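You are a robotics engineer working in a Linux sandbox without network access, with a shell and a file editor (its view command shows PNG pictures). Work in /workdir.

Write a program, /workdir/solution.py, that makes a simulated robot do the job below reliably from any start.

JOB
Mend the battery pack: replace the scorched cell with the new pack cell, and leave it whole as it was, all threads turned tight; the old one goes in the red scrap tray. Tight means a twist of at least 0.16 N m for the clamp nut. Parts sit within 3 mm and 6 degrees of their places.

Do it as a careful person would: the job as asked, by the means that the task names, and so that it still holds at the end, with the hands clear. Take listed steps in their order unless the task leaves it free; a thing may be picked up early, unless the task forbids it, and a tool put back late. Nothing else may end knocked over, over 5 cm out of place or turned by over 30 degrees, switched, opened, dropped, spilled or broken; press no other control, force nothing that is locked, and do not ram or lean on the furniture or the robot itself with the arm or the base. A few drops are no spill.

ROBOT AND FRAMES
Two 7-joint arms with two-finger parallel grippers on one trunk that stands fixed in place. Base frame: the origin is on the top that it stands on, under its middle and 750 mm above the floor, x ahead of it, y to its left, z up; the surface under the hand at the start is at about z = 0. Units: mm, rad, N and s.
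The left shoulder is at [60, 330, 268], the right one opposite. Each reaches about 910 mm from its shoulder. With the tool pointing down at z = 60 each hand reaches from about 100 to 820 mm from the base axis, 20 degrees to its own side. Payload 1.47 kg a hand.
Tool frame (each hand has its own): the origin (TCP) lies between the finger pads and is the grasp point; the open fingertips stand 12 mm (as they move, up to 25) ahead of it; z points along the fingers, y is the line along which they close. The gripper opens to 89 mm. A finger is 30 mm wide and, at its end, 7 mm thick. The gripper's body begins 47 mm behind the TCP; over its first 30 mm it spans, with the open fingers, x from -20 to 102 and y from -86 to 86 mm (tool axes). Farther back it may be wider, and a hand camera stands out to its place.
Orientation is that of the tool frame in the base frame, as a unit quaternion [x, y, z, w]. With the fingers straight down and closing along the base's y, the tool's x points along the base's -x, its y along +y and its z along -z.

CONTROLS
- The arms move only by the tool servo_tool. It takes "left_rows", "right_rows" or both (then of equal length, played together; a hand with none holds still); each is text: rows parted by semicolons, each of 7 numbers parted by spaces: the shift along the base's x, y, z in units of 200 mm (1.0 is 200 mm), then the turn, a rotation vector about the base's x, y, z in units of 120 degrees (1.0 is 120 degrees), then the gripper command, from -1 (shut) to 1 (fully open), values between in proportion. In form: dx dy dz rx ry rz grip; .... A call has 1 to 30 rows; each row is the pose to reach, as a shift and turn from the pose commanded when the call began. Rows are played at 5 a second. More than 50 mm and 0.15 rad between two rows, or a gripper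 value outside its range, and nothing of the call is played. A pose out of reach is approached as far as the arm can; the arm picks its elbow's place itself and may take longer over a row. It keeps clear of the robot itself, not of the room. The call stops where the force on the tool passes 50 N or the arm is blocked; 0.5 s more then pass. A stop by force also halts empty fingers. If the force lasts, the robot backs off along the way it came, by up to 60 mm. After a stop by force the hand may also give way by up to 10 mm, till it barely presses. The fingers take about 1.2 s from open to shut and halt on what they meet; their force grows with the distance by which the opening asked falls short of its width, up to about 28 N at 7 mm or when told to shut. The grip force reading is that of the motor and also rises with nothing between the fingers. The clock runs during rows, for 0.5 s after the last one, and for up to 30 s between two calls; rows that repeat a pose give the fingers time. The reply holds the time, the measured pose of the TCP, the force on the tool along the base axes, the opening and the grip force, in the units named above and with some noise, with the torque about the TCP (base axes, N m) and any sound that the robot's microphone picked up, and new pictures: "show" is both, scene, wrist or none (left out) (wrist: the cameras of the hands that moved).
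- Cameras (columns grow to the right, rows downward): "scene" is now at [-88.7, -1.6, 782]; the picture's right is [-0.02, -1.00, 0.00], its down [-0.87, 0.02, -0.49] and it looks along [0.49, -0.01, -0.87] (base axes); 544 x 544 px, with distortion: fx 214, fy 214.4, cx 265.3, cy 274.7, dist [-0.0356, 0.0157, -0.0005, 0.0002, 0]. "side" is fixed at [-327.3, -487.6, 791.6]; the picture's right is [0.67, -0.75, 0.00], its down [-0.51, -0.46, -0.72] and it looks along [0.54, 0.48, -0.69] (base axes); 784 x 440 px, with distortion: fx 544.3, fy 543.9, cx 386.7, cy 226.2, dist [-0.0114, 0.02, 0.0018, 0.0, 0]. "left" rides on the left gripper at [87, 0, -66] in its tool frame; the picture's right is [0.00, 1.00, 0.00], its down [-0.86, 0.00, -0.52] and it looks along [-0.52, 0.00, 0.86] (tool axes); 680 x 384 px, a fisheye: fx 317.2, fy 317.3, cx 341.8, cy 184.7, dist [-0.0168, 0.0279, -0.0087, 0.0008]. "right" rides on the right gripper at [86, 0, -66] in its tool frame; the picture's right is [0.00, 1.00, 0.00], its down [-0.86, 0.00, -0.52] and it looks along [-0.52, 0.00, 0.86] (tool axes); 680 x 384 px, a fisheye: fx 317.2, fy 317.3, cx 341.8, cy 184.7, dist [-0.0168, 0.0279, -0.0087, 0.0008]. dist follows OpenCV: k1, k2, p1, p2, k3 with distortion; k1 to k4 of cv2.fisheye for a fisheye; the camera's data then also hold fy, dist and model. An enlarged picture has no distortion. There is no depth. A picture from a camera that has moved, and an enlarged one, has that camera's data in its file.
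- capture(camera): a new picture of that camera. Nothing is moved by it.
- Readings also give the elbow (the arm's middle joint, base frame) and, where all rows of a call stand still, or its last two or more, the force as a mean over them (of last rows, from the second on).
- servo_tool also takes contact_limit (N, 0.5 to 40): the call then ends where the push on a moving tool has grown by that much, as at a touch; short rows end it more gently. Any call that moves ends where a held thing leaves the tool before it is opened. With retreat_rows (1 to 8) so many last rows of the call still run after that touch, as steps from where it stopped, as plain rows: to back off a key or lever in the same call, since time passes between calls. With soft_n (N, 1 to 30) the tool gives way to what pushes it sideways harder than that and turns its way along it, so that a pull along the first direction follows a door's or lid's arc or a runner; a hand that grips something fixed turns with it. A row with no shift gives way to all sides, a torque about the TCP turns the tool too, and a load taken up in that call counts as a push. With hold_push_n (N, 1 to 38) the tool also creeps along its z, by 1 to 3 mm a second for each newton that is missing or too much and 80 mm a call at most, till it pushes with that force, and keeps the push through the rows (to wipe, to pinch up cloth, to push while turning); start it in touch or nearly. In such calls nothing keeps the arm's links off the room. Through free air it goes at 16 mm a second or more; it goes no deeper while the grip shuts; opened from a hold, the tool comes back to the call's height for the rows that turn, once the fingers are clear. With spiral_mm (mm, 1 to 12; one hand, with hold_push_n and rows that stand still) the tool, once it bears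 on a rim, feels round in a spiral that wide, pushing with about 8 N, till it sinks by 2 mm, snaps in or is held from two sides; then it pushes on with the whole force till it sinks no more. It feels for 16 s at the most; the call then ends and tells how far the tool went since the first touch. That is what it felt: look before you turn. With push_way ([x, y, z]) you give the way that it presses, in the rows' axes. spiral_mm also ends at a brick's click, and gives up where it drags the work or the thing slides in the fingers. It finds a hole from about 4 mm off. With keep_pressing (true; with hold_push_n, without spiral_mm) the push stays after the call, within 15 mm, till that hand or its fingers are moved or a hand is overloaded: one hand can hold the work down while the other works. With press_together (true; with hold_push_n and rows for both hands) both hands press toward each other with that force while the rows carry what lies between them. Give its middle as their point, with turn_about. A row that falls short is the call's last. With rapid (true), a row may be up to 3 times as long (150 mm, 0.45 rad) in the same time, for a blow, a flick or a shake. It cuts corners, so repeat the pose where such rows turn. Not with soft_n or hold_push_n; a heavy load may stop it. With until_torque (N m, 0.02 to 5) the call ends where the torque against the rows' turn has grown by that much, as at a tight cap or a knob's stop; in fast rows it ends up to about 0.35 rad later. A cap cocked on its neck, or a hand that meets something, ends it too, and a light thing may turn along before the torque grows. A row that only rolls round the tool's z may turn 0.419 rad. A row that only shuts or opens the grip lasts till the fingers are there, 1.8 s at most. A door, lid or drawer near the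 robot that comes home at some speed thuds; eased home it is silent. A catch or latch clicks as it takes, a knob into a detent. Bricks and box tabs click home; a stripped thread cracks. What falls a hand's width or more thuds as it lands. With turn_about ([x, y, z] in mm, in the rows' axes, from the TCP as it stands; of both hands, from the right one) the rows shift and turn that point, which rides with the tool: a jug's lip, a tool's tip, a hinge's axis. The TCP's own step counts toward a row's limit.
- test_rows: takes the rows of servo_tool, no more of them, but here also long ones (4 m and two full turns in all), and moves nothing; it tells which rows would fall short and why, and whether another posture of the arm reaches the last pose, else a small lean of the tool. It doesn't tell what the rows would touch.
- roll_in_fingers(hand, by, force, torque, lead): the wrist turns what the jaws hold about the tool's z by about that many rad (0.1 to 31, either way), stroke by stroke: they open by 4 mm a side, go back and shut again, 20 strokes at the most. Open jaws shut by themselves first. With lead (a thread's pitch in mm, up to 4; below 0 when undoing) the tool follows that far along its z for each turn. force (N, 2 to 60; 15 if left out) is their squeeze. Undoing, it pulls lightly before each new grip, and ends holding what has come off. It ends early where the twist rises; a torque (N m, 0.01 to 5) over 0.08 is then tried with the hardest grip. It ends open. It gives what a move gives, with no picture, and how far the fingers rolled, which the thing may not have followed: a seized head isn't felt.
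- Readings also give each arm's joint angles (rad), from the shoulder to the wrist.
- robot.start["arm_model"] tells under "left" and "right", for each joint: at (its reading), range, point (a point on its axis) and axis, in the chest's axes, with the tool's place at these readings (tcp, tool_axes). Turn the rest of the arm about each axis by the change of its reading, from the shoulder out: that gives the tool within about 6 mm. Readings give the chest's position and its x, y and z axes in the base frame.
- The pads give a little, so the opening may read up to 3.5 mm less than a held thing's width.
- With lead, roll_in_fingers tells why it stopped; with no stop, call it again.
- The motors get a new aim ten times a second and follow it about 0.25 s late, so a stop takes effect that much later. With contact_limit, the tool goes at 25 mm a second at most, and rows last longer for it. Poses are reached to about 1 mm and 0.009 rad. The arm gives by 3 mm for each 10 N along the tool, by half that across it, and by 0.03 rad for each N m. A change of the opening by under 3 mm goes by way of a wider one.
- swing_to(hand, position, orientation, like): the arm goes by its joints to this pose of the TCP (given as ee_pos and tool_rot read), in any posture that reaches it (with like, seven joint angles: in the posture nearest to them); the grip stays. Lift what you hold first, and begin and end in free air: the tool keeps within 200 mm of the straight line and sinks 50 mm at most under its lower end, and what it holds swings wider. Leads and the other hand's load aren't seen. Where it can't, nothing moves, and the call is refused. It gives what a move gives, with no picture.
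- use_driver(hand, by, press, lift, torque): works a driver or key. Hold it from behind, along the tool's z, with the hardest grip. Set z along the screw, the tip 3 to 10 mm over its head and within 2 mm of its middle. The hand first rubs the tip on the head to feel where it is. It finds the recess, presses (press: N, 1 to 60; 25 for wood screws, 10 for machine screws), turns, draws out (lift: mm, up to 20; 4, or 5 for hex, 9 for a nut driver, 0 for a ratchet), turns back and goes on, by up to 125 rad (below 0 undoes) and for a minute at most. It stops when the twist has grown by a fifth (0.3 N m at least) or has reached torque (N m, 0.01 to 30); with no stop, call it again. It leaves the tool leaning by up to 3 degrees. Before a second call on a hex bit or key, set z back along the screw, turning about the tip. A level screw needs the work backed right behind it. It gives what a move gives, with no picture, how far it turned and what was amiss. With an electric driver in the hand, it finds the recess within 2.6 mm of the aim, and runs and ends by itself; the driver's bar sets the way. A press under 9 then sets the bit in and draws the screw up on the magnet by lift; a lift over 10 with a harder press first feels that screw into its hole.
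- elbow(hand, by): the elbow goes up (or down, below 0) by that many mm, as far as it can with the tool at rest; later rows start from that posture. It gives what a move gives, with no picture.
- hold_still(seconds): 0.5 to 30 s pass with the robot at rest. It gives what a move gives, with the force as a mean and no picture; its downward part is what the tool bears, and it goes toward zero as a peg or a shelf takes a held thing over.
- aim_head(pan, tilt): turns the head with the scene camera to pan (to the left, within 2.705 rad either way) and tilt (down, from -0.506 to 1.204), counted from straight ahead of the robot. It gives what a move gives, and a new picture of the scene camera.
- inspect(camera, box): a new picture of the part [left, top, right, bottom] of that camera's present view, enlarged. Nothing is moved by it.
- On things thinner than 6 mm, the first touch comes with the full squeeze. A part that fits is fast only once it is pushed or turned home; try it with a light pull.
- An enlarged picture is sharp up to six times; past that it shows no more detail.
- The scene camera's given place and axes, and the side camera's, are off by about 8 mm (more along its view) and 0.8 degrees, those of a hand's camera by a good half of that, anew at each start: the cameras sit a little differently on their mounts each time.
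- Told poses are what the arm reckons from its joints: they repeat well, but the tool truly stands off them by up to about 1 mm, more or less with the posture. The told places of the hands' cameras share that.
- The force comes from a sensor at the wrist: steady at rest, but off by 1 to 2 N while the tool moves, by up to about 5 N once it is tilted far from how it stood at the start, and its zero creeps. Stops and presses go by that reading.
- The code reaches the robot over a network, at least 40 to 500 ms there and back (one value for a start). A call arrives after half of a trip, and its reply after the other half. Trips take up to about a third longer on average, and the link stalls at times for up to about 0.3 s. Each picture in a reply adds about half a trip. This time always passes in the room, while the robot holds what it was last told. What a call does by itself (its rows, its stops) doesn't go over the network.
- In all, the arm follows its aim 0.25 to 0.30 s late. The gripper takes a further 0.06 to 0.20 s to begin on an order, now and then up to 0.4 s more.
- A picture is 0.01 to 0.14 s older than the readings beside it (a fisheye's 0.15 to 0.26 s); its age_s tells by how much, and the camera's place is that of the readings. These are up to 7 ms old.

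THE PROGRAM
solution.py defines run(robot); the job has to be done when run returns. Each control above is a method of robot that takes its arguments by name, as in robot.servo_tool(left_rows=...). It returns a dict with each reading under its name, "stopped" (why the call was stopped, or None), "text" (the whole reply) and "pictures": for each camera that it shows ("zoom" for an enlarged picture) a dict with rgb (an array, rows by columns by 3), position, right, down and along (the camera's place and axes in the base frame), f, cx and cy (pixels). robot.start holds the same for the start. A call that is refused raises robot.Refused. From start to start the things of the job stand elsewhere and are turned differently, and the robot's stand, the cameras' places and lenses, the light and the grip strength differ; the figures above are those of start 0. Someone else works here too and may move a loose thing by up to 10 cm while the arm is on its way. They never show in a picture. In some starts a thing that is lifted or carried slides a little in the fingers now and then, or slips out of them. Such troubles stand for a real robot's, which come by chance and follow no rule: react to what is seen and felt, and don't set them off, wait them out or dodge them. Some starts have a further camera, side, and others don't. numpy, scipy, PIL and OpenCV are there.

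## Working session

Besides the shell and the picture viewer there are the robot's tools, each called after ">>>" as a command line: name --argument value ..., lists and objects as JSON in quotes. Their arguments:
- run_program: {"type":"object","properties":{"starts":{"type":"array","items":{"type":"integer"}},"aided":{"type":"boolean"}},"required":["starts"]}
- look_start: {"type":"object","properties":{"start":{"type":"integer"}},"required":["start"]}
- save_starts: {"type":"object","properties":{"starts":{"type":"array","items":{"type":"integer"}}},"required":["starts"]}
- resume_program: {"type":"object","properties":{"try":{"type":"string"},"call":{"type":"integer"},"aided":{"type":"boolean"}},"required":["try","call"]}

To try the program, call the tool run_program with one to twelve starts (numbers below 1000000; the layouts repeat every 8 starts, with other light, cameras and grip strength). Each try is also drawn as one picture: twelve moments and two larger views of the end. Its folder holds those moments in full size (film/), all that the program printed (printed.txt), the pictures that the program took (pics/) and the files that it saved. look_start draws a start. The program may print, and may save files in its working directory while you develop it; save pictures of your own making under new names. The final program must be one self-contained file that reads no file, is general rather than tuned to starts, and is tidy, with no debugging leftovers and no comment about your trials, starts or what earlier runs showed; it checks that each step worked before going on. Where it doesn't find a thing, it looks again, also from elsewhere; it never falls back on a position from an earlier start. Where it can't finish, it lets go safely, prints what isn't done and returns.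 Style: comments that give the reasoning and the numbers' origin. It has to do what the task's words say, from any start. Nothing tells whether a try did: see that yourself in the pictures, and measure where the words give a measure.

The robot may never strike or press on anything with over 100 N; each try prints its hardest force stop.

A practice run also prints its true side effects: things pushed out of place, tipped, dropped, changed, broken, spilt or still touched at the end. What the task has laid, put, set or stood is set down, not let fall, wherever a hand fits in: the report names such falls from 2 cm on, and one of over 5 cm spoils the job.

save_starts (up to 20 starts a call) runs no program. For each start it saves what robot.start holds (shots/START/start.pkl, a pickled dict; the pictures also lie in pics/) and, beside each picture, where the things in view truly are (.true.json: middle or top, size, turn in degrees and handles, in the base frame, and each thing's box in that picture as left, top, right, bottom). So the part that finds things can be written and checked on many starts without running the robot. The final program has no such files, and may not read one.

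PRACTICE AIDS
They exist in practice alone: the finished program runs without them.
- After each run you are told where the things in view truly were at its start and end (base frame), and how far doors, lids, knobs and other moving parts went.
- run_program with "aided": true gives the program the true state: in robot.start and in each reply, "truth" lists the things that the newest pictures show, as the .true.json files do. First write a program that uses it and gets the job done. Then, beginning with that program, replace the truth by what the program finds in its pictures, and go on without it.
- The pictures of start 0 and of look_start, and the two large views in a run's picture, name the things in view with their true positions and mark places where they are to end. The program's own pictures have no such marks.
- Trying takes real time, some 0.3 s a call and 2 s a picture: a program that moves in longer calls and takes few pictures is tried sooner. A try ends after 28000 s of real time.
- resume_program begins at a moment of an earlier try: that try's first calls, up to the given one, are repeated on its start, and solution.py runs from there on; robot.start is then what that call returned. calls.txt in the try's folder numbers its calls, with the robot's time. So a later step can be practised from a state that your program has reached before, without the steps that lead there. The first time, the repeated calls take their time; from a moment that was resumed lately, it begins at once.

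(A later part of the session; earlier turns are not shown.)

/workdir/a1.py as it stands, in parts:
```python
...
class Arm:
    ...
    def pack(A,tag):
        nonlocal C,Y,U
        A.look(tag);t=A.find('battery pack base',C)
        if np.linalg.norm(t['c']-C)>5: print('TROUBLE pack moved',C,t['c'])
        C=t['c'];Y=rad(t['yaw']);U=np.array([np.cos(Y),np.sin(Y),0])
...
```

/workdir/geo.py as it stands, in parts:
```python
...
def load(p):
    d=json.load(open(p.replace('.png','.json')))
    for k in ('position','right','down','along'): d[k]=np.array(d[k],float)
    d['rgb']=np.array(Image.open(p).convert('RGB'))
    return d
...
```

View /workdir/m.png

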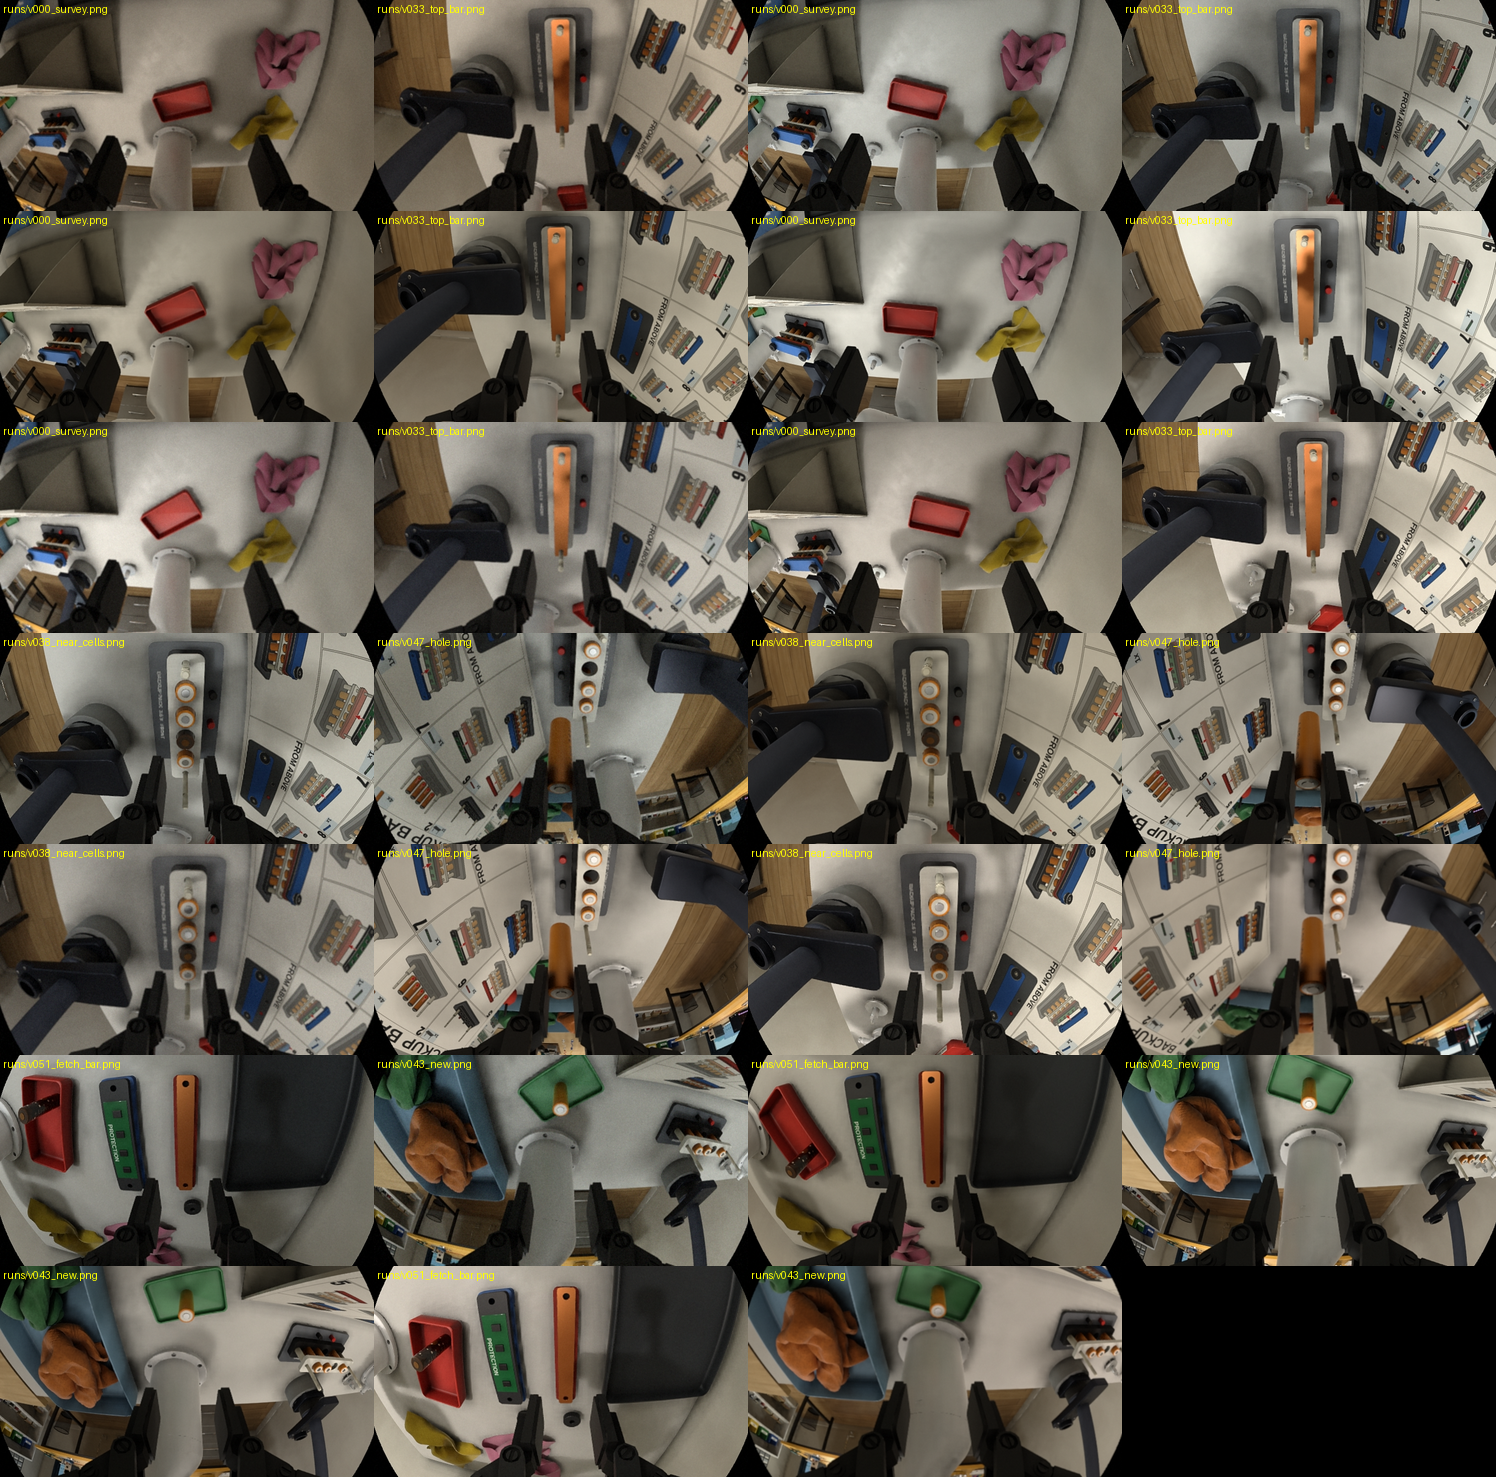

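```bash
mkdir -p /workdir/src && cd /workdir && cat > src/a_parts.py <<'EOF'
"""Mend the battery pack.

The pack is a stack on two threaded posts: four cells in a spacer, then a bus
bar, a pad, a board and a lid, clamped by two nuts. The program takes the nuts
and the plates off and parks them on free table, stands the scorched cell in the
red tray, puts the new one in its place and builds the stack up again.

Each thing is looked at just before it is touched and measured again in the
fingers before it is fitted, since things may be moved, slide or slip out.
Lengths are in mm and angles in rad, in the base frame unless said otherwise.
"""
from collections import namedtuple

import cv2
import numpy as np
from scipy.spatial.transform import Rotation

UP = np.array([0.0, 0.0, 1.0])
DEG = np.pi / 180


class Stuck(Exception):
    """The job cannot go on."""


class Slipped(Exception):
    """The part in work has left the fingers."""


def wrap(angle, period=2 * np.pi):
    return (angle + period / 2) % period - period / 2


def at(place, z):
    return np.array([place[0], place[1], z], float)


def towards(heading):
    return np.array([np.cos(heading), np.sin(heading), 0.0])


def apart(a, b):
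    return float(np.hypot(a[0] - b[0], a[1] - b[1]))


# ------------------------------------------------------------------ the parts

class Shape(namedtuple('Shape', 'length width corner')):
    """A rectangle with round corners; a disc where all of it is corner."""

    def distance(self, x, y):
        """Signed distance from the outline, negative inside."""
        a = np.abs(x) - self.length / 2 + self.corner
        b = np.abs(y) - self.width / 2 + self.corner
        outside = np.hypot(np.maximum(a, 0), np.maximum(b, 0))
        return outside + np.minimum(np.maximum(a, b), 0) - self.corner

    def outline(self):
        """Points round the outline, and the outward direction at each."""
        half = np.array([self.length / 2 - self.corner, self.width / 2 - self.corner, 0])
        normals = [towards(a) for a in np.arange(7.5, 360, 15) * DEG]
        cores = [np.sign(n) * half for n in normals]
        for along, across, spacing in ((0, 1, 5), (1, 0, 2)):
            for s in np.linspace(-1, 1, int(2 * half[along] / spacing)):
                for side in (-1, 1):
                    normals.append(side * np.eye(3)[across])
                    cores.append((normals[-1] + s * np.eye(3)[along]) * half)
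        return np.array(cores) + self.corner * np.array(normals), np.array(normals)


def disc(diameter):
    return Shape(diameter, diameter, diameter / 2)


# A thing's pose is (x, y, z, heading, pitch, roll): the middle of its top face
# and the turn of its long axis. It is described to the cameras in two ways.
# A Patch serves the rough search: at height z the colour fills the band `has`
# and is missing from the band `lacks` (distances from the shape's outline).
# A Rim serves the exact fit: the outline of a face of that colour at (x, z),
# with an upright wall of the same colour reaching `wall` below it.
Patch = namedtuple('Patch', 'colour shape z has lacks', defaults=(0, (-99, 0), (1, 7)))
Rim = namedtuple('Rim', 'colour shape wall x z', defaults=(0, 0, 0))


class Thing:
    def __init__(self, name, shape, height, patches, rims, seat=None):
        self.name, self.shape, self.height = name, shape, height
        self.patches, self.rims = patches, rims
        self.round = shape.length == shape.width
        self.seat = seat        # height of its top when it is in the pack
        self.station = 0.0      # its place along the pack
        self.in_pack = seat is not None
        self.pose = None        # where it was last seen or put


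# Sizes and heights are those of the parts themselves.
POST = 64.0                     # the posts stand this far from the pack's middle
POST_TOP = 118.0
SPACER_TOP = 64.0
CELL_STATIONS = (-39.0, -13.0, 13.0, 39.0)
PITCH = 1.0                     # of the posts' thread
TRAY_FLOOR = 4.0
CELL_CAP = disc(14)             # the white end of a sound cell
NUT_RIM = Rim('black', disc(26), 15)


def plate(name, colour, shape, height, seat):
    return Thing(name, shape, height, [Patch(colour, shape)], [Rim(colour, shape, height)], seat)


def make_plates():
    """The plates from the lowest up. The board is known by its green print."""
    green = Shape(102, 29, 0.5)
    return [plate('bus bar', 'orange', Shape(146, 18, 4), 6, 81),
            plate('pressure pad', 'red', Shape(146, 26, 6), 8, 89),
            Thing('protection board', Shape(146, 34, 7), 8, [Patch('green', green)],
                  [Rim('green', green, z=0.5)], 97),
            plate('lid', 'blue', Shape(150, 40, 8), 10, 107)]


def make_nut(name, station):
    # Seen aslant, the wall widens the black blot by up to 7 mm.
    nut = Thing(name, disc(26), 15, [Patch('black', disc(26), -7, (-99, 0), (7, 12))], [NUT_RIM], 122)
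    nut.station = station
    return nut


def make_new_cell():
    patches = [Patch('orange', CELL_CAP, 0, (0, 2), (-99, -1)),
               Patch('orange', disc(18), -58, (-99, -2), (3, 9))]
    cell = Thing('new cell', disc(18), 65, patches, [Rim('pale', CELL_CAP), Rim('orange', disc(18), 65)], 75)
    cell.in_pack = False
    return cell


def make_scorched_cell():
    patches = [Patch('burnt', disc(18), z, (-99, -1), (2, 8)) for z in (0, -62)]
    return Thing('scorched cell', disc(18), 65, patches, [Rim('burnt', disc(18), 65)], 75)


def make_spacer():
    shape = Shape(146, 34, 6)
    rims = [Rim('pale', shape, 8)] + [Rim('pale', CELL_CAP, 0, x, 11) for x in CELL_STATIONS]
    return Thing('spacer', shape, 8, [Patch('bright', shape, 0, (-6, 0))], rims, SPACER_TOP)


def make_tray():
    shape = Shape(130, 76, 8)
    return Thing('red tray', shape, 26, [Patch('red', shape, -8)], [Rim('red', shape, 24)])


EOF
cat > src/b_sight.py <<'EOF'
# -------------------------------------------------------------------- seeing

# Hue (degrees), saturation and value of each colour, once the picture is scaled
# so that the table is white with value 1. Hue hardly changes with the light.
COLOURS = {'red': ((-15, 13), (0.4, 1), (0.08, 9)),
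           'orange': ((15, 55), (0.35, 1), (0.15, 9)),
           'green': ((105, 170), (0.25, 1), (0.05, 9)),
           'blue': ((205, 235), (0.45, 1), (0.15, 9)),
           'black': ((-60, 300), (0, 1), (0, 0.36)),
           'burnt': ((-60, 300), (0, 1), (0, 0.45)),
           'pale': ((-60, 300), (0, 0.3), (0.15, 9)),
           'table': ((-60, 300), (0, 0.2), (0.36, 9)),
           'bright': ((-60, 300), (0, 0.25), (0.62, 9))}


class View:
    """A picture and the camera that took it.

    `fix` is how the camera truly sits on its mount: a turn and a shift in its
    own axes. `white` is taken from the picture unless it is given.
    """

    def __init__(self, picture, fix=np.zeros(6), white=None):
        self.lens = picture
        rgb = picture['rgb'].astype(np.float32)
        self.white = self.white_of(rgb) if white is None else white
        self.rgb = cv2.GaussianBlur(rgb / self.white, (0, 0), 0.7)
        self.hsv = cv2.cvtColor(self.rgb, cv2.COLOR_RGB2HSV)
        self.hsv[..., 0] = (self.hsv[..., 0] + 60) % 360 - 60
        self.masks = {}
        self.correct(fix)

    @staticmethod
    def white_of(rgb):
        """The table, the leaflet and the arms are the palest things in any wide view."""
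        pixels = rgb[::3, ::3].reshape(-1, 3)
        pixels = pixels[pixels.max(1) < 250]
        paleness = pixels.min(1)
        low, high = np.percentile(paleness, [75, 95])
        return np.maximum(np.median(pixels[(paleness >= low) & (paleness <= high)], 0), 1)

    def correct(self, fix):
        told = np.array([self.lens[k] for k in ('right', 'down', 'along')], float).T
        self.axes = told @ Rotation.from_rotvec(fix[:3]).as_matrix()
        self.origin = np.array(self.lens['position']) + told @ fix[3:]

    def project(self, points):
        lens = self.lens
        q = (points - self.origin) @ self.axes
        xy = q[..., :2] / np.maximum(q[..., 2:], 1e-3)
        r = np.maximum(np.linalg.norm(xy, axis=-1, keepdims=True), 1e-9)
        if lens.get('model') == 'fisheye':
            t = np.arctan(r)
            xy = xy * t / r * np.polyval([*lens['dist'][::-1], 1], t * t)
        elif lens.get('dist') is not None:
            xy = xy * (1 + lens['dist'][0] * r ** 2 + lens['dist'][1] * r ** 4)
        return xy * [lens['f'], lens.get('fy', lens['f'])] + [lens['cx'], lens['cy']]

    def mask(self, colour):
        if colour not in self.masks:
            low, high = np.array(COLOURS[colour]).T
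            self.masks[colour] = ((self.hsv >= low) & (self.hsv <= high)).all(-1).astype(np.float32)
        return self.masks[colour]

    @staticmethod
    def read(image, pixels, outside=0.0):
        pixels = np.clip(pixels, -9, 9999).astype(np.float32)
        return cv2.remap(image, pixels, None, cv2.INTER_LINEAR, borderValue=[outside] * 3)

    def from_above(self, colour, centre, z, span, step, outside=0.0):
        """Where the level z shows that colour: a map by (x, y) round `centre`, and its places."""
        ticks = np.arange(-round(span / step), round(span / step) + 1) * step
        places = np.stack(np.meshgrid(centre[0] + ticks, centre[1] + ticks, z, indexing='ij'), -1)[:, :, 0]
        return self.read(self.mask(colour), self.project(places), outside), places

    def share(self, colour, centre, radius):
        """How much of a level square round that point shows the colour."""
        return float(self.from_above(colour, centre, centre[2], radius, radius / 6)[0].mean())


def rough_poses(view, thing, centre, z, span, count=3):
    """The likeliest level poses of a thing with its top at z, within `span` of `centre`."""
    step = 1.0 if thing.shape.width < 20 and thing.round else 2.0
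    size = int((thing.shape.length / 2 + 16) / step)
    x, y = np.mgrid[-size:size + 1, -size:size + 1] * step
    maps = [view.from_above(p.colour, centre, z + p.z, span + size * step, step) for p in thing.patches]
    headings = [0.0] if thing.round else np.arange(0, 180, 4) * DEG
    scores = []
    for heading in headings:
        c, s = np.cos(heading), np.sin(heading)
        score = 0
        for patch, (colour_map, _) in zip(thing.patches, maps):
            d = patch.shape.distance(c * x + s * y, c * y - s * x)
            has, lacks = ((d > low) & (d <= high) for low, high in (patch.has, patch.lacks))
            score += cv2.filter2D(colour_map, -1, has / has.sum() - lacks / lacks.sum())
        scores.append(score[size:-size, size:-size] / len(maps))
    scores, places = np.array(scores), maps[0][1][size:-size, size:-size]
    poses = []
    while len(poses) < count and scores.max() > 0.35:
        k, i, j = np.unravel_index(scores.argmax(), scores.shape)
        poses.append(np.array([*places[i, j, :2], z, headings[k], 0, 0]))
        scores[:, np.linalg.norm(places - places[i, j], axis=-1) < 25] = 0
    return poses


def turn_of(pose):
    return Rotation.from_euler('ZYX', pose[3:6])


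class Outline:
    """The rims of a thing as points that can be matched with a picture's edges."""

    def __init__(self, rims):
        parts = [(rim, *rim.shape.outline()) for rim in rims]
        self.points = np.vstack([points + [rim.x, 0, rim.z] for rim, points, _ in parts])
        self.normals = np.vstack([normals for _, _, normals in parts])
        self.walls = np.concatenate([[rim.wall] * len(points) for rim, points, _ in parts])
        self.colours = np.concatenate([[rim.colour] * len(points) for rim, points, _ in parts])

    def match(self, view, pose, reach):
        """Looks across the outline, `reach` mm either way, for the edge of the face.

        Returns the matched points (in the thing's frame), their edges in the
        picture, the edges' normals in mm per pixel, and the share that is in view.
        """
        turn = turn_of(pose)
        # Where a wall faces the camera, the colour ends at its foot.
        eye = turn.inv().apply(view.origin - pose[:3])
        facing = np.sum((eye - self.points) * self.normals, 1) > 0
        local = self.points - np.outer(self.walls * facing, UP)
        world = turn.apply(local) + pose[:3]
        pixels = view.project(world)
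        tangent = view.project(world + 0.1 * turn.apply(np.cross(UP, self.normals))) - pixels
        normal = tangent[:, ::-1] * [-1, 1] / (np.linalg.norm(tangent, axis=1, keepdims=True) + 1e-12)
        normal *= np.sign(np.sum(normal * (view.project(world + turn.apply(self.normals)) - pixels), 1))[:, None]
        scale = view.lens['f'] / np.linalg.norm(world - view.origin, axis=1)

        offsets = np.outer(np.maximum(reach * scale, 3.5), np.linspace(-1, 1, 33))
        lines = pixels[:, None] + offsets[..., None] * normal[:, None]
        # The root evens out the contrast of lit and shaded edges.
        profile = np.sqrt(view.read(view.rgb, lines))
        slope = np.linalg.norm(profile[:, 4:] - profile[:, :-4], axis=-1)
        own = np.zeros(offsets.shape, np.float32)
        for colour in set(self.colours):
            own[self.colours == colour] = view.read(view.mask(colour), lines[self.colours == colour])
        # Stacked parts give edges close together: the face's own is the first clear one from within.
        middle = slope[:, 1:-1]
        peaks = (middle >= slope[:, :-2]) & (middle > slope[:, 2:]) & (np.cumsum(own, 1)[:, 1:-5] > 1.5)
        peaks &= middle > np.maximum(0.45 * np.where(peaks, middle, 0).max(1, keepdims=True), 0.04)
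        rows, k = np.arange(len(local)), peaks.argmax(1)
        before, top, after = (slope[rows, k + i] for i in range(3))
        between = (before - after) / np.minimum(2 * (before - 2 * top + after), -1e-9)
        edges = pixels + normal * (offsets[rows, k + 3] + between * offsets[:, 17])[:, None]
        seen = ((lines >= 0) & (lines <= np.array(view.rgb.shape[1::-1]) - 1)).all((1, 2))
        good = seen & peaks.any(1)
        return local[good], edges[good], (normal / scale[:, None])[good]


def adjust(sightings, guess, spread, reaches=(4, 3, 2, 1.5, 1.5)):
    """Changes the numbers in `guess` until the outlines lie on the pictures' edges.

    `sightings(numbers)` lists (view, outline, pose); `spread` is how far each
    number may be off, 0 if it is known. Returns the numbers and the share of the
    outlines that then has an edge within 0.5 mm (or within 0.7 pixels).
    """
    numbers, spread = np.array(guess, float), np.array(spread, float)
    free = np.flatnonzero(spread)
    for reach in reaches:
        matches = [outline.match(view, pose, reach) for view, outline, pose in sightings(numbers)]

        def misfit(values):
            return np.concatenate([
                np.sum((view.project(turn_of(pose).apply(local) + pose[:3]) - edges) * normals, 1)
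                for (view, _, pose), (local, edges, normals) in zip(sightings(values), matches)])

        error = misfit(numbers)
        slopes = np.array([misfit(numbers + 1e-3 * spread * np.eye(len(spread))[i]) - error for i in free]).T * 1e3
        strayed, change = (numbers - guess)[free] / spread[free], np.zeros(len(free))
        # Least squares in which stray edges count less and less. Neighbouring
        # points err together, so each counts as if it were good to 0.7 mm only.
        for tolerance in reach / np.array([2, 4, 8]):
            weight = 2 / (1 + ((error + slopes @ change) / tolerance) ** 2)
            change = -np.linalg.solve((slopes.T * weight) @ slopes + np.eye(len(free)),
                                      (slopes.T * weight) @ error + strayed)
        numbers[free] += change * spread[free]
    pixel = np.concatenate([np.linalg.norm(normals, axis=1) for _, _, normals in matches])
    close = np.abs(misfit(numbers)) < np.maximum(0.5, 0.7 * pixel)
    return numbers, close.sum() / sum(len(outline.points) for _, outline, _ in sightings(numbers))


def fit_pose(view, rims, guess, spread, **options):
    outline = Outline(rims)
    return adjust(lambda pose: [(view, outline, pose)], guess, spread, **options)


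EOF
cat > build.sh <<'EOF'
cd /workdir; cat src/*.py > ${1:-sol.py}
EOF
cat > off.py <<'EOF'
import glob,sys,time,json,numpy as np,cv2
from PIL import Image
import geo
from sol import *
np.set_printoptions(precision=2,suppress=True,linewidth=200)
def pics(s,tag): return [geo.load(f) for f in sorted(glob.glob(f'runs/016_start{s}/v???_{tag}.png'))]
def true(c,name,near=None):
    ts=[t for t in c['truth'] if t['name']==name];near=c['tcp'] if near is None else near
    t=min(ts,key=lambda t:np.linalg.norm(np.array(t['centre'])-near));return np.array([*t['centre'][:2],t['foot_top_z'][1],t['yaw']*DEG,0,0])
def diff(p,t): return np.r_[p[:3]-t[:3],wrap(p[3]-t[3],np.pi)/DEG,p[4:]/DEG]
def draw(v,rims,pose,size=400):
    o=Outline(rims);l,e,n=o.match(v,pose,1.5);u=v.project(turn_of(pose).apply(l)+pose[:3]);a=v.project(turn_of(pose).apply(np.vstack([o.points,l]))+pose[:3])
    c=(a.min(0)+a.max(0))/2;k=size/(np.ptp(a,axis=0).max()+24)
    M=np.array([[k,0,size/2-k*c[0]],[0,k,size/2-k*c[1]]]);im=cv2.warpAffine((np.clip(v.rgb/1.3,0,1)**0.7*255).astype(np.uint8),M,(size,size),flags=cv2.INTER_CUBIC)
    for p in u: cv2.circle(im,tuple(np.round(M@[*p,1]).astype(int)),1,(255,0,255),-1)
    for p in e: cv2.circle(im,tuple(np.round(M@[*p,1]).astype(int)),1,(0,255,0),-1)
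    return im
def sheet(ims,cols=4):
    ims=ims+[np.zeros_like(ims[0])]*(-len(ims)%cols)
    Image.fromarray(np.vstack([np.hstack(ims[i:i+cols]) for i in range(0,len(ims),cols)])).save('m.png')
EOF
cat > t1.py <<'EOF'
from off import *
import pickle
lid=make_plates()[3];nuts=[NUT_RIM._replace(x=x,z=15) for x in (-POST,POST)]
ims=[];FIX={}
for s in (16,18,19,20,21,23):
  for side in ('left','right'):
    cs=pics(s,'cal?'+side);vs=[View(c) for c in cs];t=true(cs[0],'pack lid');t0=time.time();ps=[]
    for v in vs:
        p=rough_poses(v,lid,t,107,40)[0];p,q=fit_pose(v,lid.rims+nuts,p,[5,5,5,.1,0,0],reaches=(6,4,3,2,1.5));ps.append(p)
        if s==18 and side=='right': print(diff(p,t),q);ims.append(draw(v,lid.rims+nuts,p))
    o=Outline(lid.rims+nuts)
    seen=[v.project(turn_of(p).apply(o.points)+p[:3]) for v,p in zip(vs,[np.r_[p[:3],ps[0][3]+wrap(p[3]-ps[0][3],np.pi),0,0] for p in ps])]
    from scipy.optimize import least_squares
    sp=np.array([.008]*3+[4]*3)
    def res(x):
        for v in vs: v.correct(x[:6])
        P=Rotation.from_euler('Z',x[8]).apply(o.points)+at(x[6:8],107)
        return np.r_[np.concatenate([(v.project(P)-u).ravel() for v,u in zip(vs,seen)])*.2,x[:6]/sp]
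    x=least_squares(res,np.r_[np.zeros(6),ps[0][[0,1,3]]]).x
    def sg(x):
        for v in vs: v.correct(x[6:])
        return [(v,o,x[:6]) for v in vs]
    y,q=adjust(sg,np.r_[x[6:8],107,x[8],0,0,x[:6]],np.r_[5,5,0,.1,0,0,sp],reaches=(2,1.5,1.5));sg(y);FIX[s,side]=y[6:]
    print(s,side,diff(y[:6],t)[:4],'fix',y[6:9]/DEG,y[9:],'q %.2f'%q,'first',x[:3]/DEG,x[3:6],'%.1fs'%(time.time()-t0))
    print('    ',*[diff(fit_pose(v,lid.rims+nuts,y[:6],[5,5,5,.1,0,0])[0],y[:6])[:4] for v in vs])
pickle.dump(FIX,open('fix.pkl','wb'));sheet(ims,3)
EOF
bash build.sh; python3 t1.py
```

```text
16 left [-0.18 -0.11  0.   -0.79] fix [-0.18  0.34  0.31] [-4.9  -2.92  0.18] q 0.46 first [-0.11  0.21  0.22] [-4.48 -2.66  0.23] 0.6s
     [ 0.15 -0.58  0.94 -0.05] [ 0.11 -0.21  0.66 -0.01] [-0.56 -0.3  -0.14 -0.03] [-0.03 -0.01 -0.22  0.05] [-0.01  0.25 -0.49 -0.24]
16 right [ 0.46 -0.06  0.    0.12] fix [-0.65  0.02 -0.01] [ 1.07 -2.37 -1.35] q 0.41 first [-0.49  0.12  0.06] [ 0.51 -1.54 -1.  ] 0.5s
     [ 0.07  0.3   0.33 -0.16] [-0.03  0.43  0.08 -0.16] [-1.3  -0.79 -1.31  0.36] [ 0.09 -0.41  0.15  0.09] [-0.02 -0.07 -0.27  0.12]
18 left [-0.87 -0.94  0.   -0.68] fix [-0.43  0.35  0.18] [ 0.83 -2.43 -1.22] q 0.47 first [-0.38  0.2   0.08] [ 1.37 -2.24 -1.08] 0.5s
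     [ 0.1  -0.35  0.07  0.1 ] [ 0.02 -0.23  0.46  0.02] [-1.17  0.27 -0.88 -0.41] [ 0.01  0.52  0.1  -0.11] [ 0.27  0.32 -0.38 -0.18]
[-3.95  0.55  0.62 -0.9   0.    0.  ] 0.5067567567567568
[-3.64  0.6   0.07 -0.76  0.    0.  ] 0.5405405405405406
[-2.07  3.73 -0.79  0.09  0.    0.  ] 0.28378378378378377
[ 3.16  1.23  0.49 -0.71  0.    0.  ] 0.5405405405405406
[-0.45 -3.4  -0.16 -0.61  0.    0.  ] 0.3783783783783784
18 right [-0.2   0.45  0.   -0.72] fix [0.03 0.33 0.15] [ 2.41 -0.33  0.04] q 0.44 first [-0.09  0.27  0.11] [ 2.55 -0.76 -0.24] 0.5s
     [ 0.08  0.08  0.22 -0.14] [ 0.04  0.19 -0.26 -0.01] [-1.32 -0.39 -0.88  0.82] [-0.01 -0.15  0.19  0.05] [ 0.17 -0.25 -0.55  0.  ]
19 left [-0.46  0.54  0.    0.45] fix [-0.01  0.3   0.15] [0.93 4.32 3.42] q 0.50 first [-0.13  0.18  0.08] [1.31 4.01 3.38] 0.5s
     [ 0.05 -0.11 -0.39  0.02] [-0.03 -0.24 -0.01  0.06] [-0.05  0.05 -0.1  -0.02] [ 0.01  0.08  0.15 -0.01] [ 0.32  0.36 -0.47 -0.14]
19 right [-0.25  0.39  0.    0.61] fix [-0.18  0.07 -0.06] [5.2  2.55 0.33] q 0.48 first [-0.28  0.27  0.08] [4.38 2.09 0.24] 0.5s
     [ 0.1   0.04 -0.04 -0.13] [-0.02  0.17  0.07  0.04] [-2.52 -2.13 -3.49  0.67] [ 0.12 -0.57  0.8  -0.02] [ 0.43 -0.33 -0.81  0.03]
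20 left [-0.24 -0.45  0.   -0.05] fix [-0.38 -0.1  -0.17] [ 4.55 -5.28 -2.62] q 0.46 first [-0.36 -0.05 -0.13] [ 4.68 -5.03 -3.11] 0.5s
     [ 0.06 -0.5   0.59  0.1 ] [-0.05  0.01  0.15  0.08] [-2.06  1.88 -2.98 -0.42] [ 0.13  0.52  0.49 -0.15] [ 0.31  0.   -0.42  0.01]
20 right [-0.01  0.19  0.   -0.22] fix [-0.08  0.11 -0.04] [ 4.64 -0.48  2.95] q 0.46 first [-0.09  0.14 -0.02] [ 4.49 -0.54  2.65] 0.5s
     [ 0.07  0.17  0.33 -0.1 ] [ 0.01 -0.2   0.21 -0.02] [-0.54  0.02 -0.47  0.19] [ 0.01  0.05 -0.16 -0.01] [ 0.07 -0.   -0.6   0.03]
21 left [-0.03  0.55  0.    0.14] fix [-0.23  0.29  0.17] [0.07 2.21 1.13] q 0.50 first [-0.23  0.21  0.12] [0.35 2.24 1.16] 0.5s
     [ 0.03 -0.18 -0.09  0.03] [-0.03 -0.02  0.1   0.03] [-0.12 -0.05 -0.01 -0.03] [-0.03  0.08  0.08 -0.05] [ 0.14  0.2  -0.24 -0.02]
21 right [ 1.2   0.13  0.   -0.08] fix [-1.28 -0.32 -0.24] [ 3.4  -7.47 -5.56] q 0.36 first [-0.74 -0.16 -0.14] [ 2.76 -5.29 -4.89] 0.5s
     [ 0.02  0.65  1.04 -0.04] [ 0.15  0.09  0.08 -0.15] [-0.55  0.08  0.13  0.1 ] [ 0.18 -0.29  0.18  0.21] [ 0.29 -0.11 -0.68 -0.45]
23 left [-0.85  0.28  0.   -0.61] fix [-0.94  0.03 -0.01] [-1.56  6.75  4.72] q 0.40 first [-0.73 -0.03 -0.05] [-1.4  7.6  5.1] 0.5s
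     [ 0.04 -0.51  0.47  0.11] [ 0.17 -0.58  0.6   0.11] [-1.39 -0.18 -0.87 -0.45] [ 0.02  0.54  0.29 -0.14] [ 0.36  0.3  -0.62  0.16]
23 right [-0.23  0.13  0.   -0.47] fix [-0.65  0.16  0.19] [-3.75 -4.51  1.94] q 0.46 first [-0.55  0.14  0.18] [-3.91 -4.07  1.7 ] 0.5s
     [-0.01  0.2   0.4  -0.09] [ 0.    0.22 -0.02 -0.04] [-1.39 -0.44 -0.62  0.96] [-0.01 -0.29 -0.35  0.11] [ 0.19  0.08 -0.34 -0.01]
```

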